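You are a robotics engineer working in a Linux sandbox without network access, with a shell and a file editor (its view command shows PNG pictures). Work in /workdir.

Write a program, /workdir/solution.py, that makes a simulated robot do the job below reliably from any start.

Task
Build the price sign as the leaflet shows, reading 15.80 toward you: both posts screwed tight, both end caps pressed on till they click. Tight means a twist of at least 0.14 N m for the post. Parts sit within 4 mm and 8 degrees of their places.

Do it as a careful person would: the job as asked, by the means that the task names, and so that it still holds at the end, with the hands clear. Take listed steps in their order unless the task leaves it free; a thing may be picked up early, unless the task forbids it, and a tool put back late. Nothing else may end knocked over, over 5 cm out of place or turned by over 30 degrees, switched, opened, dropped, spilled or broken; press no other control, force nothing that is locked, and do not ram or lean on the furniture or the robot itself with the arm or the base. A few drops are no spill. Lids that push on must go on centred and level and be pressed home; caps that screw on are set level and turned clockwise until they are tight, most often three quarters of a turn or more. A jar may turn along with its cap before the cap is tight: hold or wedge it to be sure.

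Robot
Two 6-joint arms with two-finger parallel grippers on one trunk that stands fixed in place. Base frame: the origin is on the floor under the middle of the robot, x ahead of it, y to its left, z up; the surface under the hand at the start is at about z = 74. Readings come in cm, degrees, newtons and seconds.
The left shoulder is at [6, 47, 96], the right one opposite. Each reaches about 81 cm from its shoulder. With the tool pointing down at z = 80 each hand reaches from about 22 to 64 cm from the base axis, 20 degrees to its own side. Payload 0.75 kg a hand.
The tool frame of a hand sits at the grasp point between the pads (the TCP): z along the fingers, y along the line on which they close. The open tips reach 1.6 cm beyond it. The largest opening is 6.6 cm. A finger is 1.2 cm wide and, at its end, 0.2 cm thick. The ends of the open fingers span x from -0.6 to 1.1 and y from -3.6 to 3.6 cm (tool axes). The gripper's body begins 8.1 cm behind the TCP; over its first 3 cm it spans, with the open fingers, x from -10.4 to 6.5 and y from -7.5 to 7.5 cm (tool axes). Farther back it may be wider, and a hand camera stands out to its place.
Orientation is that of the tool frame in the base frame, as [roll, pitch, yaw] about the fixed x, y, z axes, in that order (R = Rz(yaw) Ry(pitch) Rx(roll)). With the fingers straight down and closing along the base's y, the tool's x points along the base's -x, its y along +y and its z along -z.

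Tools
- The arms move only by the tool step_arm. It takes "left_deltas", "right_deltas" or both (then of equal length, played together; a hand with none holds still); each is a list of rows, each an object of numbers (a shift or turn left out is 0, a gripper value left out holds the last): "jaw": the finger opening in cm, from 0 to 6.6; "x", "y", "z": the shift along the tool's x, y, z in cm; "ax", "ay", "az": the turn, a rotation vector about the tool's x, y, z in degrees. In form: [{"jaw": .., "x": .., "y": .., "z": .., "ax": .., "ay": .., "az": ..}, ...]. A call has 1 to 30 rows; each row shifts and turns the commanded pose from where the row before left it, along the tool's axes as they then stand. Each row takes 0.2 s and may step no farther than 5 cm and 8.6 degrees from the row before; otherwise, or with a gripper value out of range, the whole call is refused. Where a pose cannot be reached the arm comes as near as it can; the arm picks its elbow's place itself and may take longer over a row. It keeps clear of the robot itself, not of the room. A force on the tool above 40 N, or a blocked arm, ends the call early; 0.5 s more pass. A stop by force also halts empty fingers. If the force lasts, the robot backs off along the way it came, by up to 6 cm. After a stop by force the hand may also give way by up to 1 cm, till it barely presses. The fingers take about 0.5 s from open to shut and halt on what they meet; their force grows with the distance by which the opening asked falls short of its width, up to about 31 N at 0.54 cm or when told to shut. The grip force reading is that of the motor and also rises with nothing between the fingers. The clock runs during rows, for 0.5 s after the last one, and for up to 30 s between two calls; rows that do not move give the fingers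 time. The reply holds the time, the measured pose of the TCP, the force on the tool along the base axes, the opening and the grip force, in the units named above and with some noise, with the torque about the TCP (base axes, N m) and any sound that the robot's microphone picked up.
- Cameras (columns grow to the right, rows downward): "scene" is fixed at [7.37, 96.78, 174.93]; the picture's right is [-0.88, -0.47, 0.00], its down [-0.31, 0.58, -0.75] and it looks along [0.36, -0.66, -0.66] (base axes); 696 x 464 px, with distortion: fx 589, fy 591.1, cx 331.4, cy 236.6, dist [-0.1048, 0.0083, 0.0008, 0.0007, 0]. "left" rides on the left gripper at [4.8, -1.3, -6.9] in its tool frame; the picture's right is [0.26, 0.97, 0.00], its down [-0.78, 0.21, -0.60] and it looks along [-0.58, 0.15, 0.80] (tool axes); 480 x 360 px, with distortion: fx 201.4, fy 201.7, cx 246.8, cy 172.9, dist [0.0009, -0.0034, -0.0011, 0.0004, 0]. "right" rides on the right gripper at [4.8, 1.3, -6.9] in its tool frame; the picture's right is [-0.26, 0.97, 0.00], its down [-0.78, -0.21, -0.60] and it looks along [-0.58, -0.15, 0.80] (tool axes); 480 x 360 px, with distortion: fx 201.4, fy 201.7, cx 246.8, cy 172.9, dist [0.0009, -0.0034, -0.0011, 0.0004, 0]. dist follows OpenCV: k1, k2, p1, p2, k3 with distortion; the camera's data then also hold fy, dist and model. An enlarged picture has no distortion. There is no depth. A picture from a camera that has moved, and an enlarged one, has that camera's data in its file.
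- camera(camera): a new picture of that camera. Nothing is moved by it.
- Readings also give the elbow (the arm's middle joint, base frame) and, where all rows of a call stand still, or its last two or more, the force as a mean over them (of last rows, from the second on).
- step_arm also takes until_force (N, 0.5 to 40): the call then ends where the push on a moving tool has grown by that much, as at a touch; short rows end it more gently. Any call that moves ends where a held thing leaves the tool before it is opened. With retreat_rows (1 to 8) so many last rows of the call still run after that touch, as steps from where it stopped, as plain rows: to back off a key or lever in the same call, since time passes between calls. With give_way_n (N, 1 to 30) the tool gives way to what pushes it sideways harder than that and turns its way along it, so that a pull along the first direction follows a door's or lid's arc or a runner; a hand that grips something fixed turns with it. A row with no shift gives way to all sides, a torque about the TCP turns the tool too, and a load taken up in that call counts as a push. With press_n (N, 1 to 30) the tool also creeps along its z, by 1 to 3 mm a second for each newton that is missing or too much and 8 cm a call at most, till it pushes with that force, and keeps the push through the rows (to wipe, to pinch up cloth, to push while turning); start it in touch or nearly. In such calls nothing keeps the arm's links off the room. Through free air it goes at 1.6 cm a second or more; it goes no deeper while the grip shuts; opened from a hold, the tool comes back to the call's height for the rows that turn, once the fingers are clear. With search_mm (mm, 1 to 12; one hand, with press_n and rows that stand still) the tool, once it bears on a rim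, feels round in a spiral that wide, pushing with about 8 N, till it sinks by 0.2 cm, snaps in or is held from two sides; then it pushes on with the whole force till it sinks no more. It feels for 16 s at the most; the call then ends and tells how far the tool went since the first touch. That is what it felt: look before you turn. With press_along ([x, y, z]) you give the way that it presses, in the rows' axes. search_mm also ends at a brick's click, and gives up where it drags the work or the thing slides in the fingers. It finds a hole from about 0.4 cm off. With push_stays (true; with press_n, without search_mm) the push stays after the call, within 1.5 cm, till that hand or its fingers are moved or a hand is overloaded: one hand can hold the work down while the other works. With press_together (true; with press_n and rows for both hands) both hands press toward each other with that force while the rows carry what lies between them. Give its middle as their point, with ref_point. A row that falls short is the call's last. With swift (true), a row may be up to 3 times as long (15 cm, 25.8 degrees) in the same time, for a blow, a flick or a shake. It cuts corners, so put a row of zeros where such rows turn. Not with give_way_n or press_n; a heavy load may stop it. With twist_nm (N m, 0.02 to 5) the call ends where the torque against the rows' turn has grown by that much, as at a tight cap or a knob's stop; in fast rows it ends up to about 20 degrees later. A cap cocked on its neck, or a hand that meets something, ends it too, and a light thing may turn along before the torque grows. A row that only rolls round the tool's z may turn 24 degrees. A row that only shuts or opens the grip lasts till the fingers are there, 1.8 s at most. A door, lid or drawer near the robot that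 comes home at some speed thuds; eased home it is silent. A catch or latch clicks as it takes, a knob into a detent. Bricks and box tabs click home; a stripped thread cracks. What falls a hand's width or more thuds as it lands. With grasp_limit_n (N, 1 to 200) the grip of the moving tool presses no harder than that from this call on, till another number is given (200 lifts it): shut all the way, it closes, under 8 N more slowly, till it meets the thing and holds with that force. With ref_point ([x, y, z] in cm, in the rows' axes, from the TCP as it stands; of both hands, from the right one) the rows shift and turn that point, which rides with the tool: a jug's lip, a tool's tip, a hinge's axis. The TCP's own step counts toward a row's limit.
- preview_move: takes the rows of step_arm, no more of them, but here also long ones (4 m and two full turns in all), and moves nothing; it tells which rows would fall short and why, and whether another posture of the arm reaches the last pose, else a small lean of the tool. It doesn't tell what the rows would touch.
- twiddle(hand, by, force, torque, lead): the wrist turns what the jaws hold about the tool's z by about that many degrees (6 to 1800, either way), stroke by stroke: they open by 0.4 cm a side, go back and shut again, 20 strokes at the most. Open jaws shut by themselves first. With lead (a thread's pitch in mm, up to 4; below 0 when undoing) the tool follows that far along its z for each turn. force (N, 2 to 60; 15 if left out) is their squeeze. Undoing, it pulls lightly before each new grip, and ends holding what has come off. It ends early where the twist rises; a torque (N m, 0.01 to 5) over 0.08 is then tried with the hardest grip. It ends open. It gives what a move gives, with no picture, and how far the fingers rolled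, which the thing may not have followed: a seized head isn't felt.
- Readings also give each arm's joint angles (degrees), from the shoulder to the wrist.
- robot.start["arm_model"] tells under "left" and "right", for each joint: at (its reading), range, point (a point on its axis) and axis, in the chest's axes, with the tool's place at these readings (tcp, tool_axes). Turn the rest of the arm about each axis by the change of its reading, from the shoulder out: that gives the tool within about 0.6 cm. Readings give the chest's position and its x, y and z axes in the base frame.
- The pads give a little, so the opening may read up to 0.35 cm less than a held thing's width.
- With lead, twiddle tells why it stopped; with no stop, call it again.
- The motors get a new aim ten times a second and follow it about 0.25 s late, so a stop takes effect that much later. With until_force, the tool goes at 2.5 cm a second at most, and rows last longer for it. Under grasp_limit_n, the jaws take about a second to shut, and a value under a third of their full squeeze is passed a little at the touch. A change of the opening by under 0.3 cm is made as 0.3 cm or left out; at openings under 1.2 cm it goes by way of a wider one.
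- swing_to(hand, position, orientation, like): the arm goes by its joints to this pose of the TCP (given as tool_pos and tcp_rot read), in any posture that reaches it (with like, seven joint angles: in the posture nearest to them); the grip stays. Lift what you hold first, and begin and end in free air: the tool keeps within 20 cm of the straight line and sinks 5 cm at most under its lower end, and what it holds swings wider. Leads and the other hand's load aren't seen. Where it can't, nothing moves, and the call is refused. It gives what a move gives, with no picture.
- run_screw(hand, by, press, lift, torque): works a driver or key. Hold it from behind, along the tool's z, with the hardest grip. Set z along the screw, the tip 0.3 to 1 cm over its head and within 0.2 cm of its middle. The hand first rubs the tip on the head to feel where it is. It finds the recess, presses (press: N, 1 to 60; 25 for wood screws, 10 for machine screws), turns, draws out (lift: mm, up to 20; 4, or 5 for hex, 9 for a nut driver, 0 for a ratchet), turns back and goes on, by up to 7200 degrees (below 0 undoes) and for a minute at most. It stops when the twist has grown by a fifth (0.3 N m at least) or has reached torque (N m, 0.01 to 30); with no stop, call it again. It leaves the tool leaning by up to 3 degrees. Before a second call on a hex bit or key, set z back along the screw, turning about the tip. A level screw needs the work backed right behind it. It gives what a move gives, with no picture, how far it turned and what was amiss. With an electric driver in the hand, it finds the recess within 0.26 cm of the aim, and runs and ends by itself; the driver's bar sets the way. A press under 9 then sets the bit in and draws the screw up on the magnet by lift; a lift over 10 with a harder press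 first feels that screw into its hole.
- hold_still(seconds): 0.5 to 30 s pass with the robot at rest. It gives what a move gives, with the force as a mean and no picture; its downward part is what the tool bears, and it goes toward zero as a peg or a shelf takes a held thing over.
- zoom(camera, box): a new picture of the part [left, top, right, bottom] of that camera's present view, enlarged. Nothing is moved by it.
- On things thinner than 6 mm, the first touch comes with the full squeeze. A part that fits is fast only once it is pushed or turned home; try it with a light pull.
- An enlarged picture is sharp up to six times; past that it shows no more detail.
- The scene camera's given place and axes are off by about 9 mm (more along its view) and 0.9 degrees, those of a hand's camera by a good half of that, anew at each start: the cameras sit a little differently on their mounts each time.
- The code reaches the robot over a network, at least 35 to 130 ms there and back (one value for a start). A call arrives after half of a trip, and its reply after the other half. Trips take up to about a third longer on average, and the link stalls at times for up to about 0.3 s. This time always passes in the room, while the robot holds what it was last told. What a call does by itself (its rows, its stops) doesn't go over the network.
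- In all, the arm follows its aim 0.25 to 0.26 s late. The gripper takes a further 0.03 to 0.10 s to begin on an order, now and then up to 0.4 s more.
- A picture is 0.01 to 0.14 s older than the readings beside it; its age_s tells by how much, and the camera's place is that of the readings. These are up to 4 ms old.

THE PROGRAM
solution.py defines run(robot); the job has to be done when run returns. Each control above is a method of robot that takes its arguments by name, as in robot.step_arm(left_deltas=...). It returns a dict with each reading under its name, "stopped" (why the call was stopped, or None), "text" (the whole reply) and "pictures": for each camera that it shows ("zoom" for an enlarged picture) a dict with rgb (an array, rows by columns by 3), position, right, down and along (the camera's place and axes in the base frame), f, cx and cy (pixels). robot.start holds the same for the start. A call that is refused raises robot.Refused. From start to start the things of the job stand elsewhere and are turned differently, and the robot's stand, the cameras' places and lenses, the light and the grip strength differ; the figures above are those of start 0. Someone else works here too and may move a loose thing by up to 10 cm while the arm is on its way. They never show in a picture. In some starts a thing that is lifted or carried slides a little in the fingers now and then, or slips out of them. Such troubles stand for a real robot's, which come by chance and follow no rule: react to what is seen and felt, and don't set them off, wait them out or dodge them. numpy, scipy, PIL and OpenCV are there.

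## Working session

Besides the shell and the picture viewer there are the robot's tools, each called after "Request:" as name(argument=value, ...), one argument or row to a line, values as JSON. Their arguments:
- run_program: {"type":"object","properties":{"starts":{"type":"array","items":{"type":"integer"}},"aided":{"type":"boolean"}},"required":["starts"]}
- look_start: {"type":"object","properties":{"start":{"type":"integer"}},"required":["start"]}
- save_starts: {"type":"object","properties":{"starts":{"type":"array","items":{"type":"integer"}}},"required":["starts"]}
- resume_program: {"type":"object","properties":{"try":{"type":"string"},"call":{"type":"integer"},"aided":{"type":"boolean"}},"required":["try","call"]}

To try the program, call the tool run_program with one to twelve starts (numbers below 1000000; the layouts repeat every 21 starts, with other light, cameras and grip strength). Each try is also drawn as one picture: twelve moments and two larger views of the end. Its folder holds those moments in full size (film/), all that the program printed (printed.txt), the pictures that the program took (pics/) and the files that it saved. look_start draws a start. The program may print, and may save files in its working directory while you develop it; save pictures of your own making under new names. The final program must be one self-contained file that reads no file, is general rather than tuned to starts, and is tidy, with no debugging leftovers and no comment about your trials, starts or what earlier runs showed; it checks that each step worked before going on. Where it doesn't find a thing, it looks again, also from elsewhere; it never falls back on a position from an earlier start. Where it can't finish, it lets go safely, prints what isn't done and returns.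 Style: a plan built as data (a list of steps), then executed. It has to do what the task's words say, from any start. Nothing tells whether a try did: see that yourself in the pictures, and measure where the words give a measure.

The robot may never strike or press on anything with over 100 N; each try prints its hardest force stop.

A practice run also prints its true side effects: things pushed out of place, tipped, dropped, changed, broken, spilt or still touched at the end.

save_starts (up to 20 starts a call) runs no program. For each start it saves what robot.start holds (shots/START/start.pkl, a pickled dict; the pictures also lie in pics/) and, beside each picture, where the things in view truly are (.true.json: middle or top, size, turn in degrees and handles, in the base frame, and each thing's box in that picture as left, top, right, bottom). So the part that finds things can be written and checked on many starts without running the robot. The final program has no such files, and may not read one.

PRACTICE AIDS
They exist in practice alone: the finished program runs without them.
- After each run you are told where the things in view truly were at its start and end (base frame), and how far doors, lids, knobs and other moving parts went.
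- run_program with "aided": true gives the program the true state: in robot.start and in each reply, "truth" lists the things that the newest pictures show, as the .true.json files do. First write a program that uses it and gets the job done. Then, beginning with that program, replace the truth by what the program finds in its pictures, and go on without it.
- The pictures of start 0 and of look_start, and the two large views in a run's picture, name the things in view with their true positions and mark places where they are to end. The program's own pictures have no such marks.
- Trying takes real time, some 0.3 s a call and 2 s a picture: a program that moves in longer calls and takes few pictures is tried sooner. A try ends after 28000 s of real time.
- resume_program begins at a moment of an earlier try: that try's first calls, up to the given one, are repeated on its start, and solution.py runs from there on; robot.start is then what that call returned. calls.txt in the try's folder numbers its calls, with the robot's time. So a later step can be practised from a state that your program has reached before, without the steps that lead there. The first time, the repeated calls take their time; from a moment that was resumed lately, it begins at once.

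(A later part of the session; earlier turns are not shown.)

```bash
cd /workdir && cat src/c_kinematics.py src/d_belief.py
```

```text
from b_shapes import *
# ---------------------------------------------------------------- the arms' kinematics and bulk

UPPER_ARM, FOREARM, HAND = np.array([5.955, 0, 30.0]), 30.0, 19.98
LEAST, MOST = np.array([-120, -80, 20, -150, 12, -170]), np.array([120, 68, 155, 150, 122, 170])
DOWN = turn(Y, 180)
TIP = np.array([0.22, 0, 1.6])
OPEN = 6.6
# Sections of a finger: x from and to, inner and outer face beyond half the opening, z.
FINGER = np.array([(-2.2, 2.0, 0.7, 2.8, -7.3), (-2.85, 2.9, 0.6, 2.75, -5.2), (-2.36, 1.92, 0.47, 2.5, -3.7),
                   (-1.94, 1.68, 0.37, 2.1, -2.6), (-0.32, 0.77, 0.0, 0.17, 1.6)])
PALM = Shape('black', [slab(5.2, 15.2, -9.9, -7.3, 0.3), slab(5.3, 4.8, -20, -9.9, -0.6), slab(7.8, 4.8, -13.8, -9.7, -7.8)])
LIMB = Shape('black', lathes=[(0, 0, [(-3, 4.2), (32, 4.2)])], step=2)
PEDESTAL = Shape('black', lathes=[(0, 0, [(-22, 9), (3, 9)])], step=2)


def finger_shape(side, sections):
    rows = [(x0, x1, *sorted((side * a, side * b)), z) for x0, x1, a, b, z in sections]
    return Shape('black', list(zip(rows, rows[1:])), step=0.08)


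def hand_spheres(jaw):
    """Spheres (x, y, z, radius) that cover the gripper, with a margin that grows away from the tips."""
    spheres = [(x, y, -8.6, 2.0) for x in (-1, 1.6) for y in np.linspace(-6.3, 6.3, 7)]
    spheres += [(5.2, 0, -8.2, 2.6), (-1.3, 0, -11.5, 3.8), (-5.5, 0, -12, 2.8), (-9.3, -0.9, -11.7, 2.8),
                (-9.3, 0.9, -11.7, 2.8), (0, 0, -15, 3.8)]
    for z in (1.6, 1.0, 0.3, -0.5, -1.4, -2.3, -3.2, -4.2, -5.2, -6.4):
        x0, x1, inner, outer = (np.interp(z, FINGER[:, 4], FINGER[:, k]) for k in range(4))
        spheres += [(x, side * (jaw / 2 + u), z, 0.12 + 0.05 * (1.6 - z)) for side in (-1, 1)
                    for u in (inner, outer) for x in np.linspace(x0, x1, 2 if z > 0 else 3)]
    return np.array(spheres)


class Chain:
    """The joints of one arm. Angles and poses may be arrays of them."""

    def __init__(self, side):
        self.sign = 1 if side == 'left' else -1
        self.shoulder = np.array([6.0, 47.0 * self.sign, 96.0])
        self.sense = np.array([-self.sign, 1, 1, -self.sign, 1, -self.sign])

    def frames(self, q):
        """The poses of the upper arm, the forearm, the wrist and the tool."""
        a = np.moveaxis(q * self.sense, -1, 0)
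        upper = pose(self.shoulder) @ turn(Z, a[0]) @ turn(Y, a[1])
        fore = upper @ pose(UPPER_ARM) @ turn(Y, a[2])
        wrist = fore @ pose(FOREARM * Z) @ turn(Z, a[3]) @ turn(Y, a[4])
        return upper, fore, wrist, wrist @ pose(HAND * Z) @ turn(Z, a[5])

    def tool(self, q):
        return self.frames(q)[3]

    def screws(self, q):
        """The tool's twist in the base frame for each degree of each joint."""
        upper, fore, wrist, _ = self.frames(q)
        axes = np.array([Z, upper[:3, 1], upper[:3, 1], fore[:3, 2], wrist[:3, 1], wrist[:3, 2]]) * self.sense[:, None]
        points = np.array([upper[:3, 3]] * 2 + [fore[:3, 3]] + [wrist[:3, 3]] * 3)
        return np.radians(np.c_[np.cross(points, axes), axes].T)

    def loads(self, q):
        """Roughly the torques, in N m, with which gravity turns the joints."""
        upper, fore, hand = (np.sin(np.radians(a)) for a in (q[..., 1] + 11, q[..., 1] + q[..., 2], self.pitch(q)))
        out = np.zeros(np.shape(q))
        out[..., 2] = 4.3 * fore + 0.9 * hand
        out[..., 1] = 7.3 * upper + out[..., 2]
        out[..., 4] = 0.9 * hand
        return out

    @staticmethod
    def pitch(q):
        return q[..., 1] + q[..., 2] + q[..., 4] * np.cos(np.radians(q[..., 3]))

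    def solve(self, T):
        """The joint angles for a pose of the tool; not a number where it is too far."""
        w = T[..., :3, 3] - HAND * T[..., :3, 2] - self.shoulder
        upper, lean = np.linalg.norm(UPPER_ARM), np.arctan2(UPPER_ARM[0], UPPER_ARM[2])
        c = ((w ** 2).sum(-1) - upper ** 2 - FOREARM ** 2) / (2 * upper * FOREARM)
        bend = np.arccos(np.where(np.abs(c) <= 1, c, np.nan))
        rise = np.arctan2(np.hypot(w[..., 0], w[..., 1]), w[..., 2])
        a = np.degrees([np.arctan2(w[..., 1], w[..., 0]),
                        rise - np.arctan2(FOREARM * np.sin(bend), upper + FOREARM * np.cos(bend)) - lean, bend + lean])
        M = turn(Y, -a[1] - a[2]) @ turn(Z, -a[0]) @ T
        b = np.degrees([np.arctan2(M[..., 1, 2], M[..., 0, 2]), np.arccos(np.clip(M[..., 2, 2], -1, 1)),
                        np.arctan2(M[..., 2, 1], -M[..., 2, 0])])
        return np.stack([*a, *b], -1) * self.sense


def joint_room(q):
    """How far the nearest joint is from the end of its working range; negative beyond it."""
    return np.nan_to_num(np.minimum(q - LEAST, MOST - q).min(-1), nan=-99.0)
from c_kinematics import *
# ---------------------------------------------------------------- what is believed of the world

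class Node:
    """A pose, in the base frame or on another node, with or without a shape."""

    def __init__(self, name, T=np.eye(4), shape=None, parent=None):
        self.name, self.T, self.shape, self.parent, self.slot = name, T, shape, parent, None

    @property
    def world(self):
        return self.T if self.parent is None else self.parent.world @ self.T

    @property
    def at(self):
        return self.world[:3, 3]

    @property
    def middle(self):
        return apply(self.world, self.shape.middle)

    def rides_on(self, other):
        return self is other or self.parent is not None and self.parent.rides_on(other)

    def own_rates(self):
        return adjoint(self.world)

    def shift(self, step):
        self.T = self.T @ untwist(step)


class Linkage(Node):
    """The end of an arm: its joint readings, corrected for each joint's offset and its sag under load."""

    def __init__(self, chain, parent):
        super().__init__('linkage', parent=parent)
        self.chain, self.errors, self.q = chain, np.zeros(12), np.zeros(6)

    def error_at(self, q):
        return self.errors[:6] + self.errors[6:] * self.chain.loads(q)

    def read(self, q):
        self.q = q
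        self.T = pose(-self.chain.shoulder) @ self.chain.tool(q + self.error_at(q))

    def own_rates(self):
        screws = adjoint(self.parent.world @ pose(-self.chain.shoulder)) @ self.chain.screws(self.q)
        return np.c_[screws, screws * self.chain.loads(self.q)]

    def shift(self, step):
        self.errors = self.errors + step
        self.read(self.q)


class Belief:
    """The joint covariance of the nodes' errors."""

    def __init__(self):
        self.cov, self.nodes = np.zeros((0, 0)), []

    def add(self, node, spread):
        node.slot = slice(len(self.cov), len(self.cov) + len(spread))
        self.cov = np.pad(self.cov, (0, len(spread)))
        self.nodes.append(node)
        self.loosen(node, spread)
        return node

    def loosen(self, node, spread, axes=None):
        """Lets a node be off by more, along the given axes (a pose in the base frame) or its own."""
        A = np.diag(spread) if axes is None else adjoint(inv(node.world) @ axes) * spread
        self.cov[node.slot, node.slot] += A @ A.T

    def fade(self, node, share):
        self.cov[node.slot] *= share
        self.cov[:, node.slot] *= share

    def pin(self, node, T, parent, spread, axes=None):
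        """Sets a node's pose anew and forgets what was known of it."""
        node.T, node.parent = T, parent
        self.fade(node, 0.0)
        self.loosen(node, spread, axes)

    def rates(self, node):
        """How a node's pose changes with the errors, as twists in the base frame."""
        D = np.zeros((6, len(self.cov)))
        while node is not None:
            if node.slot:
                D[:, node.slot] = node.own_rates()
            node = node.parent
        return D

    def relative(self, node, other):
        return adjoint(inv(node.world)) @ (self.rates(node) - self.rates(other))

    def doubt(self, node, other):
        """The standard deviations of a node's pose against another's."""
        D = self.relative(node, other)
        return np.sqrt(np.abs(np.diag(D @ self.cov @ D.T)))

    def attach(self, node, parent):
        """Lets a node ride on another from now on."""
        F = np.eye(len(self.cov))
        F[node.slot] = self.relative(node, parent)
        self.cov = F @ self.cov @ F.T
        node.T, node.parent = node.world if parent is None else inv(parent.world) @ node.world, parent

    def constrain(self, node, other, T, axes, spread):
        """Takes in that a node has the pose T, to within spread along the given axes, against another node."""
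        used = np.isfinite(spread)
        A = adjoint(inv(axes) @ node.world)
        H, miss = (A @ self.relative(node, other))[used], (A @ twist(inv(node.world) @ T))[used]
        gain = self.cov @ H.T @ np.linalg.inv(H @ self.cov @ H.T + np.diag(spread[used] ** 2))
        self.correct(gain @ miss)
        self.cov = self.cov - gain @ H @ self.cov

    def correct(self, step):
        for node in self.nodes:
            if np.abs(step[node.slot]).max() > 1e-7:
                node.shift(step[node.slot])

    def save(self):
        return self.cov.copy(), [(node, dict(vars(node))) for node in self.nodes]

    def restore(self, saved):
        self.cov = saved[0].copy()
        for node, values in saved[1]:
            vars(node).update(values)
```

```bash
cd /workdir && cat src/e_vision.py src/f_arm.py
```

```text
from d_belief import *
# ---------------------------------------------------------------- fitting models to pictures

def likeness(colour, c):
    """How much colours, given against the table's, look like a part's: from 0 to 1."""
    r, g, b = c[..., 0], c[..., 1], c[..., 2]
    top = np.maximum(np.maximum(r, g), b) + 0.02
    if colour == 'red':
        return soft((r - np.maximum(g, b)) / top, 0.22, 0.45)
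    if colour == 'yellow':
        return soft((np.minimum(r, g) - b) / top, 0.2, 0.4) * soft(g / top, 0.45, 0.6)
    vivid = 1 - np.minimum(np.minimum(r, g), b) / top
    plain = np.maximum(1 - soft(vivid, 0.3, 0.5), 1 - soft(top, 0.15, 0.25))
    if colour == 'black':
        return plain * (1 - soft(top, 0.42, 0.62))
    if colour == 'grey':
        return plain * (1 - soft(top, 0.65, 0.85))
    return plain


def table_colour(rgb):
    c = rgb[::4, ::4].reshape(-1, 3).astype(np.float32)
    c = c[c.min(1) > 0.6 * c.max(1)]
    if len(c) < 50:
        return np.full(3, 170.0, np.float32)
    light = c.sum(1)
    return np.median(c[light >= 0.8 * np.percentile(light, 90)], axis=0)


class View:
    """A picture without distortion, its colours against the table's, and the node of its camera."""

    def __init__(self, colours, f, centre, camera, blind=None):
        self.raw, self.f, self.centre, self.camera = colours, f, np.asarray(centre), camera
        self.colours = cv2.GaussianBlur(colours, (0, 0), 0.7)
        self.h, self.w = colours.shape[:2]
        self.blind = np.zeros((self.h, self.w), np.uint8) if blind is None else blind

    def scaled(self, k):
        if k >= 1:
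            return self
        small, blind = (cv2.resize(m, None, fx=k, fy=k, interpolation=cv2.INTER_AREA) for m in (self.raw, self.blind))
        return View(small, self.f * k, (self.centre + 0.5) * k - 0.5, self.camera, blind)

    def project(self, P):
        C = apply(inv(self.camera.world), P)
        return self.f * C[..., :2] / np.maximum(C[..., 2:], 0.3) + self.centre, C[..., 2]

    def rays(self, uv):
        d = (np.asarray(uv, float) - self.centre) / self.f
        return np.concatenate([d, np.ones(d.shape[:-1] + (1,))], -1) @ self.camera.world[:3, :3].T

    def on_level(self, uv, z):
        d, c = self.rays(uv), self.camera.at
        return c + d * (z - c[2]) / np.minimum(d[..., 2:], -1e-3)

    def sample(self, uv):
        uv = uv.astype(np.float32)
        return cv2.remap(self.colours, uv[..., 0], uv[..., 1], cv2.INTER_LINEAR, borderMode=cv2.BORDER_REPLICATE)

    def open_at(self, uv, margin=3):
        ok = (uv > margin).all(-1) & (uv[..., 0] < self.w - 1 - margin) & (uv[..., 1] < self.h - 1 - margin)
        ij = np.where(ok[..., None], uv, 0).round().astype(int)
        return ok & (self.blind[ij[..., 1], ij[..., 0]] == 0)

    def shows(self, body):
        uv, z = self.project(apply(body.world, body.shape.box))
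        return z.max() > 1 and (uv.max(0) > 0).all() and (uv.min(0) < (self.w, self.h)).all()

    def paint(self, mask, shape, T, grow=0.0, origin=(0, 0)):
        """Fills a body's silhouette, grown by so many cm, into a mask."""
        for hull in shape.hulls:
            uv, z = self.project(apply(T, hull))
            if z.max() > 0.3:
                outline = cv2.convexHull(((uv - origin).clip(-2e4, 2e4) * 8).astype(np.int32))
                cv2.fillConvexPoly(mask, outline, 255, cv2.LINE_8, 3)
                if grow:
                    cv2.polylines(mask, [outline], True, 255, int(2 * grow * self.f / max(z.mean(), 6)) + 2, cv2.LINE_8, 3)
        return mask

    def colour_map(self, colour):
        m = likeness(colour, self.colours)
        return m * (1 - soft(self.colours.mean(2), 0.6, 0.95)) if colour == 'metal' else m


class Edges:
    """The points of a body's edges that a view should show, about gap pixels apart."""

    def __init__(self, view, body, others, gap=4.0, most=300):
        self.view, self.body = view, body
        W, eye = body.world, view.camera.at
        S = body.shape.seen_from(apply(inv(W), eye))
        P = apply(W, S[:, :3])
        uv, z = view.project(P)
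        tangent, outward = (view.project(P + 0.02 * S[:, k:k + 3] @ W[:3, :3].T)[0] - uv for k in (3, 6))
        n = unit(tangent[:, ::-1] * (1, -1))
        n *= np.sign((outward * n).sum(1) + 1e-9)[:, None]
        keep = np.flatnonzero(view.open_at(uv) & (z > 1.5) & (np.linalg.norm(tangent, axis=1) * z / view.f > 0.004))
        cells = np.c_[np.floor(uv[keep] / gap), np.round(n[keep] * 1.2), S[keep, 9]] @ (1, 1e3, 1e6, 1e7, 1e8)
        keep = keep[np.unique(cells, return_index=True)[1]]
        keep = keep[::len(keep) // (3 * most) + 1]
        free, outer = np.ones(len(keep), bool), S[keep, 9] > 0
        beside = view.rays(uv[keep] + 2.5 * n[keep]) * z[keep, None]
        for other in {body, *others} if len(keep) else ():
            back = inv(other.world)
            rays = np.vstack([P[keep] - eye, beside]) @ back[:3, :3].T
            direct, past = other.shape.first_hit(apply(back, eye), rays, 0.015).reshape(2, -1)
            free &= (direct > 1) & ((other is body) | (past > 1 - 0.3 / z[keep]))
            if other.shape.colour == body.shape.colour:
                outer &= np.isinf(past)
        stride = free.sum() // most + 1
        keep, self.outer = keep[free][::stride], outer[free][::stride]
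        self.local, self.uv, self.n, self.depth = S[keep, :3], uv[keep], n[keep], z[keep]

    def peaks(self, reach):
        """The best few edges in the picture along each normal: their offsets in pixels, and their weights."""
        view, colour, outer = self.view, self.body.shape.colour, self.outer[:, None]
        uv = self.uv[:, None] + np.arange(-reach - 3, reach + 4)[:, None] * self.n[:, None]
        lines = [view.sample(uv + k * (self.n[:, None, ::-1] * (-1, 1))) for k in (-1.5, 0, 1.5)]
        c = sum(lines) / 3
        step = np.linalg.norm(c[:, 4:-2] - c[:, 2:-4], axis=2)
        across = np.linalg.norm((lines[2] - lines[0])[:, 3:-3], axis=2) * 2 / 3
        strength = step / np.sqrt(3) / (0.25 + c[:, 3:-3].mean(2))
        like = likeness(colour if colour in ('red', 'yellow') else 'plain', c)
        within, without = like[:, :-6], like[:, 6:]
        if colour in ('metal', 'white'):
            fits = within * np.where(outer, 1.0, 0.5 * without)
        elif colour in ('black', 'grey'):
            darker = soft(c[:, 6:].max(2) / (c[:, :-6].max(2) + 0.01), 0.95, 1.3)
            fits = within * np.where(outer, darker, 0.4 * without * (1 - soft(c[:, 6:].max(2), 0.65, 0.85)))
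        else:
            fits = within * np.where(outer, 1 - 0.85 * without, 0.5 * without)
        good = (fits * soft(step / (across + 1e-3), 1.0, 2.5) * view.open_at(uv[:, 3:-3], 1)
                * soft(strength, 0.02, 0.1 if colour in ('metal', 'white') else 0.16))
        a, b, c = strength[:, :-2], strength[:, 1:-1], strength[:, 2:]
        weight = np.where((b > a) & (b >= c), good[:, 1:-1], 0)
        where = (np.arange(1 - reach, reach) + 0.5 * (a - c) / np.minimum(a - 2 * b + c, -1e-6)).clip(-reach, reach)
        best = np.argsort(-weight * (1 - 0.3 * np.abs(where) / reach), axis=1)[:, :4]
        return np.take_along_axis(where, best, 1), np.take_along_axis(weight, best, 1)

    def rates(self, n):
        """How far the points have moved along directions n, and how that changes with a twist of the body."""
        view = self.view
        P = apply(self.body.world, self.local)
        uv, z = view.project(P)
        g = np.c_[n * view.f, -(n * (uv - view.centre)).sum(1)] / z[:, None] @ view.camera.world[:3, :3].T
        return ((uv - self.uv) * n).sum(1), np.c_[g, np.cross(P, g)]

    def agreement(self):
        """The share of the outline that lies on an edge in the picture; None where too little of it shows."""
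        if self.outer.sum() < 8:
            return None
        where, weight = self.peaks(4)
        close = np.abs(where) < 1.2 + 0.03 * self.view.f / self.depth[:, None]
        return float(np.minimum(2 * (weight * close).max(1), 1)[self.outer].mean())


def rough_alignment(belief, view, bodies, others):
    """Searches the likeliest errors for the best overlay; returns them and the pixels they may still be off by."""
    sets = [e for e in (Edges(view, body, others, 5.0, 100) for body in bodies) if e.outer.sum() > 3]
    if not sets:
        return np.zeros(len(belief.cov)), 4.0
    eye = belief.rates(view.camera)
    J = np.concatenate([np.stack([e.rates(np.tile(d, (len(e.n), 1)))[1][e.outer] for d in np.eye(2)], 1)
                        @ (belief.rates(e.body) - eye) for e in sets])
    values, vectors = np.linalg.eigh(belief.cov)
    root = vectors * np.sqrt(values.clip(0))
    _, sizes, modes = np.linalg.svd(J.reshape(-1, len(root)) @ root, full_matrices=False)
    sizes, modes = sizes[:6] / np.sqrt(len(J)), root @ modes[:6].T
    if sizes[0] < 2.5:
        return np.zeros(len(root)), max(3.5 * sizes[0], 4.0)
    step = 2.5
    while np.prod(2 * np.round(3 * sizes / step) + 1) > 5000:
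        step *= 1.15
    ticks = [np.arange(-n, n + 1) * step / (size + 1e-9) for size, n in zip(sizes, np.round(3 * sizes / step))]
    grid = np.array(list(itertools.product(*ticks)))
    k, moves, start = min(1.0, 2.0 / step), J @ modes, 0
    small, score = view.scaled(k), np.zeros(len(grid))
    seen = cv2.erode((small.blind == 0).astype(np.uint8), np.ones((3, 3)))
    for colour, group in itertools.groupby(sets, lambda e: e.body.shape.colour):
        uv, n = np.concatenate([np.stack([e.uv, e.n])[:, e.outer] for e in group], 1)
        at = ((uv + 0.5 + np.einsum('pdm,gm->gpd', moves[start:start + len(uv)], grid)) * k - 0.5).astype(np.float32)
        m = cv2.GaussianBlur(small.colour_map(colour), (0, 0), 1.0)
        gx, gy = (cv2.remap(cv2.Sobel(m, cv2.CV_32F, 1 - a, a) * seen / 2, at, None, cv2.INTER_LINEAR) for a in (0, 1))
        score += np.clip(-(n[:, 0] * gx + n[:, 1] * gy) - np.abs(n[:, 0] * gy - n[:, 1] * gx), 0, 0.8).sum(1)
        start += len(uv)
    return modes @ grid[np.argmax((score + 0.01) * np.exp(-0.015 * (grid ** 2).sum(1)))], 2.2 * step


def fit(belief, view, bodies, others):
    """Corrects the belief so that the bodies lie on the picture's edges; returns how well each of them does."""
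    x, reach = rough_alignment(belief, view, bodies, others)
    belief.correct(x)
    reaches = [reach]
    while reaches[-1] > 4.5 or len(reaches) < 2:
        reaches.append(max(reaches[-1] / 2, 4))
    for reach in reaches:
        small = view.scaled(9 / reach)
        reach = int(min(reach, 9) + 0.5)
        sets = [e for e in (Edges(small, body, others) for body in bodies) if len(e.uv) > 3]
        found = [e.peaks(reach) for e in sets]
        eye = belief.rates(view.camera)
        links = [belief.rates(e.body) - eye for e in sets]
        for width in np.geomspace(reach / 2, max(reach / 5, 0.8), 4):
            A, b = np.zeros_like(belief.cov), np.zeros(len(x))
            for e, (where, weight), D in zip(sets, found, links):
                now, J = e.rates(e.n)
                gap = where - now[:, None]
                w = weight * np.exp(-0.5 * (gap / width) ** 2)
                total = w.sum(1)
                miss = (w * gap).sum(1) / (total + 1e-9)
                noise = 0.2 + 0.4 * width ** 2 + (0.025 * small.f / e.depth) ** 2
                w = total / (total + 0.3) * np.where(e.outer, 1.0, 0.5) / noise / (1 + len(now) / 30)
                A += D.T @ (J.T @ (J * w[:, None])) @ D
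                b += D.T @ (J.T @ (w * miss))
            cov = np.linalg.solve(np.eye(len(x)) + belief.cov @ A, belief.cov)
            step = cov @ (b + A @ x) - x
            belief.correct(step)
            x = x + step
    belief.cov = (cov + cov.T) / 2
    marks = {body: Edges(view, body, others).agreement() for body in bodies}
    return {body: mark for body, mark in marks.items() if mark is not None}
from e_vision import *
# ---------------------------------------------------------------- moving an arm

PLAY = slack(0.08, 0.25)


def camera_pose(picture):
    axes = np.c_[picture['right'], picture['down'], picture['along']]
    return pose(picture['position'], Rotation.from_matrix(axes).as_matrix())


class Arm:
    """One arm: its nodes in the belief, its readings and its motion."""

    def __init__(self, robot, belief, side):
        self.robot, self.belief, self.side, self.chain = robot, belief, side, Chain(side)
        self.mount = belief.add(Node('shoulder', pose(self.chain.shoulder)), slack(0.3, 0.25))
        self.linkage = belief.add(Linkage(self.chain, self.mount), [1.3] * 6 + [0, 0.06, 0.1, 0, 0.3, 0])
        self.tool = belief.add(Node('tool', shape=PALM, parent=self.linkage), PLAY)
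        self.fingers = [Node('finger', shape=finger_shape(s, FINGER), parent=self.tool) for s in (-1, 1)]
        self.tips = [Node('tip', shape=finger_shape(s, FINGER[-2:]), parent=self.tool) for s in (-1, 1)]
        self.limbs = [Node('limb', shape=LIMB), Node('limb', shape=LIMB), Node('pedestal', self.mount.T, PEDESTAL)]
        self.bodies = [self.tool, *self.fingers, *self.limbs]
        self.held = self.measured = None
        self.read(robot.start)
        self.aim = self.q
        mounting = inv(self.measured) @ camera_pose(robot.start['pictures'][side])
        self.camera = belief.add(Node(side, mounting, parent=self.tool), slack(0.5, 0.5))

    def read(self, reply):
        R = Rotation.from_euler('xyz', reply[self.side + '_tcp_rot'], degrees=True).as_matrix()
        T = pose(reply[self.side + '_tool_pos'], R)
        if self.measured is not None:
            distance, turned = apart(self.measured, T)
            kept = np.exp(-distance / 25 - turned / 60)
            self.tool.T = untwist(kept * twist(self.tool.T))
            self.belief.fade(self.tool, kept)
            self.belief.loosen(self.tool, PLAY * np.sqrt(1 - kept ** 2))
        rounded, exact = np.delete(reply[self.side + '_joint angles'], 2), self.chain.solve(T)
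        self.measured, self.q = T, exact if np.abs(exact - rounded).max() < 1 else rounded
        self.jaw, self.force = reply[self.side + '_gripper_width'], np.array(reply[self.side + '_ft_force'])
        self.linkage.read(self.q)
        for s, finger, tip in zip((-1, 1), self.fingers, self.tips):
            finger.T = tip.T = pose(s * self.jaw / 2 * Y)
        upper, fore = self.frames(self.q)[:2]
        self.limbs[0].T, self.limbs[1].T = upper @ aligning(Z, UPPER_ARM), fore

    def frames(self, q):
        """Where the upper arm, the forearm and the tool truly are at these readings."""
        upper, fore, _, tool = self.chain.frames(q + self.linkage.error_at(q))
        mount = self.mount.T @ pose(-self.chain.shoulder)
        return mount @ upper, mount @ fore, mount @ tool @ self.tool.T

    def solve(self, T):
        """The readings at which the tool truly has this pose."""
        q = self.chain.solve(pose(self.chain.shoulder) @ inv(self.mount.T) @ T @ inv(self.tool.T))
        return q - self.linkage.error_at(q)

    def lags(self, q):
        """By how much the command has to lead a joint against gravity and friction: going down, and going up."""
        loads = self.chain.loads(q)
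        sag = -(loads + (0, 3.5, 0, 0, 0, 0)) * (0, 0.11, 0.09, 0, 0.1, 0)
        friction = (0.14, 0.19, 0.2, 0.13, 0.18, 0.15) + np.abs(loads) * (0, 0.105, 0.055, 0, 0, 0)
        return np.array([sag - friction, sag + friction])

    def rows(self, aims):
        rows, A = [], self.chain.tool(self.aim)
        for B in self.chain.tool(np.array(aims)):
            distance, turned = apart(A, B)
            count = int(max(distance / 4.8, turned / 8.4)) + 1
            for C in between(A, B, np.arange(1, count + 1) / count):
                v = twist(inv(A) @ C)
                rows.append(dict(zip(('x', 'y', 'z', 'ax', 'ay', 'az'), map(float, np.r_[v[:3], np.degrees(v[3:])]))))
                A = C
        return rows

    def call(self, control, **arguments):
        reply = getattr(self.robot, control)(**arguments)
        self.read(reply)
        return reply

    def step(self, rows, **options):
        return self.call('step_arm', **{self.side + '_deltas': rows}, **options)

    def send(self, aims, jaw=None):
        rows = self.rows(aims)
        if jaw is not None:
            rows[0]['jaw'] = float(jaw)
        for i in range(0, len(rows), 30):
            stopped = self.step(rows[i:i + 30])['stopped']
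            if stopped:
                self.anchor()
                raise Trouble(f'the {self.side} arm was stopped: {stopped}')
        self.aim = aims[-1]

    def anchor(self):
        """Gives the arm an absolute command where it stands, so that later rows start from a known pose."""
        self.aim = self.q + self.lags(self.q).mean(0)
        T = self.chain.tool(self.aim)
        self.call('swing_to', hand=self.side, position=T[:3, 3].tolist(), like=np.insert(self.aim, 2, 0).tolist(),
                  orientation=Rotation.from_matrix(T[:3, :3]).as_euler('xyz', degrees=True).tolist())

    def aims_for(self, path):
        aims, lag = [], self.aim - self.q
        for before, q in zip([self.q, *path], path):
            down, up = self.lags(q)
            lag = np.where(q - before > 0.01, up, np.where(q - before < -0.01, down, lag))
            aims.append(q + lag)
        return aims

    def paced(self, waypoints, pace):
        """A path through joint waypoints in steps of at most pace cm, slower at both ends."""
        fine = np.vstack([np.linspace(a, b, 20, endpoint=False) for a, b in zip([self.q, *waypoints], waypoints)]
                         + [waypoints[-1]])
        T = self.chain.tool(fine)
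        D = inv(T[:-1]) @ T[1:]
        turned = np.degrees(np.arccos(np.clip((np.trace(D, axis1=1, axis2=2) - 2) / 2, -1, 1)))
        cost = np.max([np.linalg.norm(D[:, :3, 3], axis=1) / pace, turned / 6.5, np.abs(np.diff(fine, axis=0)).max(1) / 8], 0)
        clock = np.r_[0, np.cumsum(cost + 1e-9)]
        count = int(clock[-1]) + 2
        speed = np.minimum(np.minimum(np.arange(1, count + 1), np.arange(count, 0, -1)), 2.0)
        ticks = np.cumsum(speed) / speed.sum() * clock[-1]
        return np.stack([np.interp(ticks, clock, column) for column in fine.T], 1)

    def follow(self, waypoints, pace=3.5, jaw=None):
        path = self.paced(waypoints, pace)
        aims = self.aims_for(path)
        self.send(aims + aims[-1:], jaw)
        return path

    def line(self, T, start=None):
        """Joint waypoints along a straight line of the tool."""
        start = self.tool.world if start is None else start
        distance, turned = apart(start, T)
        count = int(max(distance / 1.5, turned / 6)) + 1
        return self.solve(between(start, T, np.arange(1, count + 1) / count))

    def glide(self, T, pace=1.2):
        waypoints = self.line(T)
        if joint_room(waypoints).min() < -4 or np.abs(np.diff([self.q, *waypoints], axis=0)).max() > 40:
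            raise Trouble(f'the {self.side} arm cannot go straight there')
        self.follow(waypoints, pace)

    def nudge(self, T):
        """One correction toward a nearby pose, with the friction of joints that turn back partly taken up."""
        miss, lag = self.solve(T) - self.q, self.aim - self.q
        if not np.abs(miss).max() < 15:
            raise Trouble(f'the {self.side} arm cannot reach that pose')
        down, up = self.lags(self.q)
        give, dead = 0.15 * (up - down), np.array([0.025, 0.05, 0.04, 0.08, 0.08, 0.12])
        lag = np.where(miss > dead, np.maximum(lag, up - give), np.where(miss < -dead, np.minimum(lag, down + give), lag))
        self.send([self.q + lag + miss])

    def settle(self, T, within=0.07, height=0.15, tries=6):
        for _ in range(tries):
            miss = T[:3, 3] - self.tool.at
            if np.hypot(*miss[:2]) < within and abs(miss[2]) < height and apart(T, self.tool.world)[1] < 6 * within:
                break
            self.nudge(T)

    def grip(self, jaw, **options):
        self.step([{'jaw': float(jaw)}], **options)
```

```bash
cd /workdir && cat src/g_cell.py src/h_grasps.py dev/exp.py dev/dbg.py dev/fake.py solution.py
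```

```text
from f_arm import *
from scipy.sparse.csgraph import shortest_path
# ---------------------------------------------------------------- the workplace: looking and finding a way

ON_TABLE = np.array([1, 1, 0, 0, 0, 1])


class Cell:
    """The robot and the things on the table."""

    def __init__(self, robot):
        self.robot, self.belief, self.things = robot, Belief(), []
        self.lenses = robot.start['pictures']
        self.scene = self.belief.add(Node('scene', camera_pose(self.lenses['scene'])), slack((0.7, 0.7, 1.2), 0.9))
        self.arms = self.left, self.right = [Arm(robot, self.belief, side) for side in ('left', 'right')]
        self.random = np.random.default_rng(0)

    def other(self, arm):
        return self.right if arm is self.left else self.left

    def bodies_of(self, *nodes):
        return [body for body in self.things if any(body.rides_on(node) for node in nodes)]

    def picture(self, camera, point=None, radius=0.0, fingers_hide=True):
        """A view from a camera: all of it, or enlarged to so many cm round a point."""
        lens = self.lenses[camera.name]
        size = np.array(lens['rgb'].shape[1::-1], float)
        middle, half = size / 2, size / 2
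        if point is not None:
            p = apply(inv(camera.world), point)
            ray = p[:2] / max(p[2], 1)
            middle = lens['f'] * ray * (1 + lens['dist'][0] * (ray @ ray)) + (lens['cx'], lens['cy'])
            half = half * np.clip(radius * lens['f'] / max(p[2], 1) / half[1], 1 / 6, 1)
            middle = middle.clip(half, size - half)
        box = np.r_[middle - half, middle + half].tolist()
        shot = self.robot.zoom(camera=camera.name, box=box)['pictures']['zoom']
        view = View(shot['rgb'] / table_colour(shot['rgb']), shot['f'], (shot['cx'], shot['cy']), camera)
        for arm in self.arms:
            own = camera is arm.camera
            for body in (arm.fingers if fingers_hide else ()) if own else arm.bodies:
                if view.shows(body):
                    view.paint(view.blind, body.shape, body.world, 0.1 if own else 0.8)
        return view

    def take_in(self, view, bodies=None):
        """Fits the things in a view; returns how well each agrees. Those that don't are left out of the fit."""
        others = [body for body in self.things if view.shows(body)]
        bodies = [body for body in others if bodies is None or body in bodies]
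        before = self.belief.save()
        marks = fit(self.belief, view, bodies, others)
        if any(mark < 0.4 for mark in marks.values()):
            self.belief.restore(before)
            trusted = [body for body, mark in marks.items() if mark >= 0.4]
            if 2 * len(trusted) >= len(marks):
                marks.update(fit(self.belief, view, trusted, others))
        return marks

    def look(self, camera, point=None, radius=0.0, bodies=None):
        return self.take_in(self.picture(camera, point, radius), bodies)

    def clearance(self, arm, q, jaw, load=None, skip=(), tips=1.0):
        """For each posture, the least gap of the arm (and of load, points in the tool's frame) to anything.

        The gaps of the fingers' ends, which have to come close, count tips times.
        """
        q = np.atleast_2d(q)
        upper, fore, tool = arm.frames(q)
        hand = hand_spheres(jaw)
        if load is not None:
            hand = np.vstack([hand, np.c_[load, np.full(len(load), 0.2)]])
        limb = np.linspace(6, 30, 7)[:, None] * Z
        P = np.concatenate([points @ T[:, :3, :3].transpose(0, 2, 1) + T[:, None, :3, 3]
                            for T, points in ((tool, hand[:, :3]), (fore, limb))], 1)
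        radii = np.r_[hand[:, 3], np.full(len(limb), 4.0)]
        weights = np.where(radii < 0.3, tips, 1.0)
        gaps = ((P[..., 2] - radii - TABLE) * weights).min(1)
        low, high = (P - radii[:, None]).min(1) - 3, (P + radii[:, None]).max(1) + 3
        for body in self.things + self.other(arm).bodies + arm.limbs[2:]:
            if body.rides_on(arm.tool) or any(body.rides_on(node) for node in skip):
                continue
            W, shape = body.world, body.shape
            corners = apply(W, shape.box)
            near = np.flatnonzero((low < corners.max(0)).all(1) & (high > corners.min(0)).all(1))
            local = apply(inv(W), P[near])
            i, j = np.nonzero((np.abs(local - shape.middle) - (shape.high - shape.middle)).max(2) < radii + 3)
            if len(i):
                np.minimum.at(gaps, near[i], (shape.distance(local[i, j]) - radii[j]) * weights[j])
        return np.minimum(gaps, 3.0)

    def load_of(self, arm):
        if arm.held is None:
            return None
        return apply(inv(arm.tool.world) @ arm.held.world, arm.held.shape.skin)

    def route(self, arm, goal, jaw):
        """Joint waypoints to a posture that keep clear of everything."""
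        load = self.load_of(arm)
        ends = np.array([arm.q, goal])
        least = np.minimum(self.clearance(arm, ends, jaw, load) - 0.25, 1.5)
        mixed = [arm.q + (goal - arm.q) * share for share in (0, 0.5, 1)]
        stops = [q + (0, -up, bend, 0, 0, 0) for q in mixed for up, bend in ((6, 0), (14, 0), (25, 10), (45, 30))]
        stops += [mixed[k % 3] + (0, -25, 15, 0, 0, 0) + self.random.normal(size=6) * (20, 15, 20, 30, 25, 50) for k in range(40)]
        stops = np.clip(stops, LEAST, MOST)
        stops = np.vstack([ends, stops[self.clearance(arm, stops, jaw, load) > 2]])
        spans = np.linalg.norm((stops[:, None] - stops) * (1, 1, 0.8, 0.4, 0.4, 0.25), axis=2)
        lengths, checked = spans + 5, set()
        while True:
            before = shortest_path(lengths, indices=0, return_predecessors=True)[1]
            if before[1] < 0:
                raise Trouble(f'the {arm.side} arm finds no free way')
            way = [1]
            while way[0]:
                way.insert(0, before[way[0]])
            legs = [leg for leg in zip(way, way[1:]) if leg not in checked]
            if not legs:
                return stops[way[1:]]
            for a, b in legs:
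                qs = np.linspace(stops[a], stops[b], int(spans[a, b] / 1.2) + 3)
                away = np.linalg.norm((qs[:, None] - ends) * (1, 1, 0.8, 0.4, 0.4, 0.25), axis=2)
                checked.add((a, b))
                if (self.clearance(arm, qs, jaw, load) < np.minimum((least + 0.15 * away).min(1), 1.5)).any():
                    lengths[a, b] = lengths[b, a] = 0

    def go(self, arm, goal, jaw=None):
        """Takes an arm to a posture; jaw is the opening to take on the way."""
        waypoints = self.route(arm, goal, arm.jaw if jaw is None else max(arm.jaw, jaw))
        return arm.follow(waypoints, 3.5 if arm.held is None else 2.5, jaw)
from g_cell import *
# ---------------------------------------------------------------- ways to hold the parts

BACK_OFF, GAP = 4.0, 1.6
Move = namedtuple('Move', 'arm grasp goal')


class Kind:
    """A kind of part: its shape, the ways to hold it and the ways it can rest on the table.

    Each hold is (closing axis, width, points to pinch, how far the tips reach past them, cost); the tool may
    come at the point from any direction across the closing axis. Grasps that a symmetry of the part turns
    into each other form a family.
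    """

    def __init__(self, shape, holds, centre, symmetry=1, ups=(Z,)):
        self.shape, self.symmetries = shape, turn(Z, np.arange(symmetry) * 360 / symmetry)
        tools, rows = [], []
        for closing, width, points, depth, cost in holds:
            spheres = hand_spheres(width + GAP)
            for point, sign, swing in itertools.product(points, (-1, 1), np.arange(0, 360, 7.5)):
                along = apply(turn(closing, swing), -X if closing[2] else -Z)
                T = pose(point + depth * along, np.c_[np.cross(sign * closing, along), sign * closing, along]) @ pose(-TIP)
                if (shape.distance(apply(T, spheres[:, :3])) - spheres[:, 3]).min() > 0:
                    rows += [(width, cost, len(tools) // symmetry, *np.subtract(point, centre))] * symmetry
                    tools += list(self.symmetries @ T)
        self.tools, rows = np.array(tools), np.array(rows)
        self.widths, self.costs, self.family = rows[:, 0], rows[:, 1], rows[:, 2].astype(int)
        self.levers = np.cross(self.tools[:, :3, 1], (np.resize(self.symmetries, self.tools.shape)[:, :3, :3] @ rows[:, 3:, None])[..., 0])
        self.rests = []
        for up in ups:
            R = aligning(up, Z)
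            points = apply(R, np.vstack(shape.hulls))
            self.rests.append(pose(np.r_[-apply(R, shape.middle)[:2], -points[:, 2].min()]) @ R)

    def best_of_family(self, costs):
        return costs.reshape(*costs.shape[:-1], -1, len(self.symmetries)).min(-1)


def along_x(xs, z):
    return [np.array([x, 0, z]) for x in xs]


KINDS = {
    'post': Kind(POST, [(Y, 2.5, [z * Z for z in (1.6, 3.0, 4.2, 5.4, 6.8)], 0.65, 0)], 4.1 * Z, 24, (Z, X)),
    'cap': Kind(CAP, [(Y, 2.2, [1.1 * Z], 0.55, 0)], 1.1 * Z, 24, (Z, X, -Z)),
    'tile': Kind(TILE, [(Y, 1.0, along_x((-0.7, 0, 0.7), 5.0), 0.8, 0), (X, 3.6, [z * Z for z in (1.5, 3.1, 4.7)], 0.1, 1)],
                 3.1 * Z, 1, (Z, Y, -Y, X, -X, -Z)),
    'frame': Kind(FRAME, [(Y, 1.7, along_x((-4.5, -2.5, -0.6, 1.5, 3.5), 3.1), 0.6, 0), (Y, 2.8, along_x((-2.5, -0.6, 1.5), 1.1), 0.55, 0.5)],
                  (-0.6, 0, 2.4), 1, (Z, Y, -Y)),
    'rail': Kind(RAIL, [(Y, 2.8, along_x((0, 2, 4, 6), 0.9), 0.4, 0)], 0.9 * Z, 2, (Z, Y)),
    'card': Kind(CARD, [(Y, 0.5, along_x((-3, 0, 3, 5.5, 7.5), 6.0), 0.8, 0)], 3.75 * Z),
}


def stations(T, rise):
    """The tool's poses at a grasp, backed off from it, and lifted from it."""
    return np.stack([T, T @ pose(-BACK_OFF * Z), pose(rise * Z) @ T])


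def grasp_costs(arm, kind, T, rise, among=None):
    """What each grasp of a part at T (which may be an array) costs an arm; infinite where it is out of reach."""
    chosen = np.arange(len(kind.tools)) if among is None else np.flatnonzero(among)
    tools = T[..., None, :, :] @ kind.tools[chosen]
    lean = angle(tools[..., :3, 2], -Z)
    costs = np.full(lean.shape, np.inf)
    upright = lean < 80
    room = joint_room(arm.solve(stations(tools[upright], rise))).min(0)
    lever = np.abs(T[..., 2, :3] @ kind.levers[chosen].T)
    costs[upright] = np.where(room > 0, 3 / (room.clip(0) + 1.5), np.inf)
    out = np.full(T.shape[:-2] + (len(kind.tools),), np.inf)
    out[..., chosen] = costs + (lean / 40) ** 2 + (lever / 3) ** 2 + kind.costs[chosen]
    return out


def crowding(cell, arm, part, T, rise, costs):
    """Grasp costs with the nearness of other things added; infinite where the arm would touch one."""
    kind, costs = part.kind, costs.copy()
    for width in np.unique(kind.widths):
        for k in range(3):
            chosen = np.flatnonzero(np.isfinite(costs) & (kind.widths == width))
            if len(chosen):
                gaps = cell.clearance(arm, arm.solve(stations(T @ kind.tools[chosen], rise)[k]), width + GAP, skip=[part, *cell.other(arm).bodies], tips=4.0)
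                costs[chosen] += np.where(gaps > 0, 0.25 / (gaps.clip(0) + 0.15), np.inf)
    return costs
from dbg import *
from layouts import layout
def which_layout(robot):
    fr=[t for t in robot.start['truth'] if t['name'] in('sign frame','top rail')]
    for n in range(20):
        L=layout(n)
        if all(np.abs(np.array(L[t['name']][0]['centre'])-t['centre']).max()<0.3 for t in fr): return n,L
def from_truth(c,L):
    def add(name,shape,T,parent=None,sp=slack(0.1,0.5)*ON_TABLE):
        n=Node(name,T,shape,parent); c.things.append(n); setattr(c,name,n)
        if sp is not None: c.belief.add(n,sp)
        return n
    at=lambda p,yaw: pose((p[0],p[1],TABLE))@turn(Z,yaw)
    card=np.array(L['offer card'][0]['centre']); b=card+[-4,30,0]; tight=slack(0.02,0.05)*ON_TABLE
    base=add('base',BASE,at(b,-90),sp=tight)
    c.studs=[add('stud',STUD,pose((s*STUD_X,0,BASE_TOP)),base,None) for s in(-1,1)]
    rack=add('rack',RACK,at(b+[-5,30,0],-90),sp=tight)
    c.tiles={k:add('tile'+k,TILE,pose((x,y,RACK_TOP)),rack,slack((.03,.03,0),(0.5,0,0.3))) for k,(x,y) in zip('83.10569',RACK_SLOTS)}
    stand=add('stand',STAND,at(card,-90),sp=tight); add('card',CARD,pose((0,0,STAND_TOP)),stand,slack((.03,.05,0),(1.5,0,0.3)))
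    for name,key,sh in(('frame','sign frame',FRAME),('rail','top rail',RAIL)): add(name,sh,at(L[key][0]['centre'],L[key][0]['yaw']))
    c.caps=[add('cap',CAP,at(t['centre'],0)) for t in L['end cap']]
    c.posts=[add('post',POST,at(t['centre'],t['yaw'])@pose((-4.8,0,1.25))@turn(Y,90),sp=slack((0,.1,.1),(0.5,0,0))) for t in L['post']]
    add('leaflet',Shape('white',[slab(38,16,0,28)],step=3),at(b+[17,38,0],-102),sp=None)
PARK=np.array([-60,-45,140,0,70,0.])
def vantage(c,arm,point,dist,roll,tilt=(0,0)):
    """a posture whose camera sees point from dist away"""
    best=None
    out=unit(np.r_[(point-arm.chain.shoulder)[:2],0]); az=np.degrees(np.arctan2(out[1],out[0]))
    for lean in range(0,70,5):
        R=turn(np.cross(out,Z),lean+tilt[0])@turn(out,tilt[1])@turn(Z,az+roll)@DOWN
        cam=R@arm.camera.T; T=pose(point-cam[:3,3]-dist*(cam[:3,:3]@unit([0,-0.42,1])))@R
        q=arm.solve(T)
        if joint_room(q)>4 and c.clearance(arm,q,OPEN)[0]>2: return q
def calibrate(c,arm,points,save=None):
    for i,(dist,roll,tilt) in enumerate(((36,0,(0,0)),(28,80,(0,15)),(28,-80,(10,-15)),(22,150,(-10,0)),(22,0,(25,0)),(22,-140,(0,10)))):
        q=vantage(c,arm,points[i%len(points)],dist,roll,tilt)
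        if q is None: log('no vantage',i); continue
        c.go(arm,q,OPEN); bodies=[b for b in c.things if b.name not in('leaflet','card','stand')]
        if i==0:
            for w in (6.6,2.0):
                arm.grip(w); v=c.picture(arm.camera,apply(arm.tool.world,TIP),2.0+w/4,fingers_hide=False)
                m=fit(c.belief,v,arm.tips,arm.fingers[:0]); log('tips',w,list(m.values()),twist(arm.camera.T)[:3])
                Image.fromarray(overlay(v,arm.tips,k=1)).save(f'tips_{arm.side}{w}.png')
            arm.grip(OPEN)
        c.look(arm.camera,bodies=bodies)
        log('  q err',arm.linkage.errors[:6],'cam',arm.camera.T[:3,3],'play',twist(arm.tool.T)*[1,1,1,57,57,57],'doubt',c.belief.doubt(arm.tool,c.base)*[1,1,1,57,57,57])
def keep(c,view,store,tag):
    store.append(dict(tag=tag,raw=view.raw.astype(np.float16),f=view.f,centre=view.centre,T=view.camera.world,blind=view.blind,things=[(b.name,b.world) for b in c.things]))
LAG=[]
def watch_lag():
    old=Arm.follow
    def follow(s,w,*a,**k):
        q0=s.q; p=old(s,w,*a,**k); LAG.append((s.side,q0,np.array(p),s.aim.copy(),s.q.copy(),s.held is not None)); return p
    Arm.follow=follow
"""development helpers: logging, overlays, truth"""
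import sys, pickle, os, time
sys.path.insert(0,'/workdir/src')
from g_cell import *
from PIL import Image
np.set_printoptions(precision=2,suppress=True,linewidth=200)
LOG=[None]
def log(*a):
    if LOG[0] is None: LOG[0]=open('log.txt','a')
    print(*a,file=LOG[0],flush=True)
def overlay(view, bodies, others=None, k=2, gain=190):
    img=np.clip((view.raw.clip(0)**0.75)*gain,0,255).astype(np.uint8)
    img=cv2.resize(img,None,fx=k,fy=k,interpolation=cv2.INTER_CUBIC)
    if view.blind.any():
        cs,_=cv2.findContours(cv2.resize(view.blind,None,fx=k,fy=k,interpolation=cv2.INTER_NEAREST),cv2.RETR_LIST,cv2.CHAIN_APPROX_SIMPLE)
        cv2.drawContours(img,cs,-1,(90,90,255),1)
    bodies=[b for b in bodies if view.shows(b)]
    for b in bodies:
        p=Edges(view,b,bodies if others is None else others,gap=5,most=2000)
        for uv,o in zip(p.uv,p.outer):
            x,y=(uv+0.5)*k-0.5
            cv2.circle(img,(int(round(x*8)),int(round(y*8))),8,(0,255,0) if o else (0,255,255),-1,cv2.LINE_AA,3)
    return img
def sheet(imgs, cols, out='/tmp/m.png', scale=1):
    h=max(i.shape[0] for i in imgs); w=max(i.shape[1] for i in imgs); rows=(len(imgs)+cols-1)//cols
    W=np.zeros((h*rows,w*cols,3),np.uint8)
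    for j,i in enumerate(imgs): W[(j//cols)*h:(j//cols)*h+i.shape[0],(j%cols)*w:(j%cols)*w+i.shape[1]]=i
    if scale!=1: W=cv2.resize(W,None,fx=scale,fy=scale,interpolation=cv2.INTER_AREA)
    Image.fromarray(W).save(out)
class Spy:
    """wraps the robot: counts calls, keeps the last reply"""
    def __init__(s,robot): s.robot=robot; s.start=robot.start; s.Refused=robot.Refused; s.n=0; s.last=robot.start; s.truth={}
    def __getattr__(s,name):
        f=getattr(s.robot,name)
        def g(**kw):
            s.n+=1; r=f(**kw); s.last=r
            if r.get('truth'): s.truth=r['truth']
            if r.get('stopped') or name in ('twiddle',) or 'press_n' in kw or 'heard' in r.get('text','') or r.get('sound'):
                log(f'  [{s.n} {name}]', {k:v for k,v in kw.items() if 'deltas' not in k}, r.get('stopped'), '|', [l for l in r['text'].split('\n') if not l.startswith(('left_','right_','chest'))])
            return r
        return g
NV=[0]
def instrument(cls):
    old=cls.take_in
    def take_in(self,view,bodies=None):
        t=time.time(); marks=old(self,view,bodies); NV[0]+=1
        os.makedirs('v',exist_ok=True)
        Image.fromarray(overlay(view,self.things,k=1)).save(f'v/{NV[0]:03d}.jpg',quality=90)
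        log(f'  v{NV[0]:03d} [{self.robot.n}] {view.camera.name} f{view.f:.0f} %.1fs'%(time.time()-t),' '.join(f'{b.name}:{m:.2f}' for b,m in marks.items()))
        return marks
    cls.take_in=take_in
from exp import *
from h_grasps import *
class Fake:
    def __init__(s,n): s.start=pickle.load(open(f'/workdir/shots/{n}/start.pkl','rb')); s.n=0
import sys; sys.path.insert(0,'/workdir/dev')
from exp import *
def run(robot):
    store=[]
    try: go(Spy(robot),store)
    finally: pickle.dump(store,open('views.pkl','wb')); pickle.dump(LAG,open('lag.pkl','wb'))
def go(robot,store):
    instrument(Cell); watch_lag()
    c=Cell(robot); n,L=which_layout(robot); from_truth(c,L)
    for arm in c.arms:
        q0=arm.q; arm.anchor(); log('anchor',arm.q-q0,arm.aim-arm.q)
    c.go(c.right,PARK)
    calibrate(c,c.left,[(c.rack.at+c.base.at)/2,c.rack.at,c.base.at+[0,8,0]])
    A=c.left
    for tag,p,dist,roll,tilt,rad in (('rack',c.rack.at+[-3,8,1],14,90,(0,0),0),('rack',c.rack.at+[-3,-8,1],14,-90,(0,0),0),('rack',c.rack.at+[0,0,3],22,180,(10,0),0),('leaflet',c.leaflet.at+[-3,0,12],42,180,(25,0),0),('leaflet',c.leaflet.at+[-3,0,12],42,90,(15,20),0),('cap',c.caps[0].at+Z,14,90,(20,0),2.5),('post',c.posts[0].middle,15,90,(20,0),6),('stud',c.studs[0].at,15,180,(20,0),2.5)):
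        q=vantage(c,A,p,dist,roll,tilt)
        if q is None: log('none',tag); continue
        c.go(A,q); v=c.picture(A.camera); c.take_in(v,[b for b in c.things if b.name!='leaflet']); keep(c,v,store,tag)
        if rad: keep(c,c.picture(A.camera,p,rad),store,tag+'z')
    c.go(A,PARK); A=c.right
    calibrate(c,A,[(c.frame.at+c.rail.at)/2,c.frame.at,c.rail.at])
    F,Rl=c.frame.world,c.rail.world
    for tag,p,dist,roll,tilt,rad in [('frame',apply(F,(x,0,3)),17,r,(0,0),5) for x,r in((-7,90),(7,90),(-7,-90),(7,-90))]+[('frame',apply(F,(0,0,3)),24,r,(15,0),0) for r in(0,180)]+[('rail',apply(Rl,(x,0,2)),16,r,(0,0),4) for x,r in((-11,90),(11,-90),(0,180))]+[('card',c.card.middle,20,r,(20,0),0) for r in(180,90)]:
        q=vantage(c,A,p,dist,roll,tilt)
        if q is None: log('none',tag); continue
        c.go(A,q); v=c.picture(A.camera); c.take_in(v,[b for b in c.things if b.name!='leaflet']); keep(c,v,store,tag)
        if rad: keep(c,c.picture(A.camera,p,rad),store,tag+'z')
    c.go(A,PARK)
    v=c.picture(c.scene); c.take_in(v,[b for b in c.things if b.name!='leaflet']); keep(c,v,store,'scene'); keep(c,c.picture(c.scene,c.leaflet.middle,24),store,'scenez')
    # drag
    A=c.left; stud=c.studs[0]; out=unit(np.r_[(stud.at-A.chain.shoulder)[:2],0]); az=np.degrees(np.arctan2(out[1],out[0]))
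    R=turn(np.cross(out,Z),10)@turn(Z,az)@DOWN
    G=lambda: pose(stud.at+0.3*Z)@R@pose(-TIP)
    c.go(A,A.solve(G()@pose(-5*Z)),3.0); c.look(A.camera,stud.at,7); A.glide(G()@pose(-1.5*Z)); c.look(A.camera,stud.at,4)
    A.glide(G()); log('at stud',twist(inv(G())@A.tool.world)); A.grip(0); log('jaw',A.jaw,robot.last['left_finger_force']); c.look(A.camera,stud.at,4)
    T=A.tool.world
    for i in range(1,5):
        A.glide(pose((-3*i,0,0))@T); log('drag',A.tool.at-T[:3,3],A.force,A.jaw)
    A.grip(3); A.glide(A.tool.world@pose(-5*Z)); c.picture(c.scene)
```

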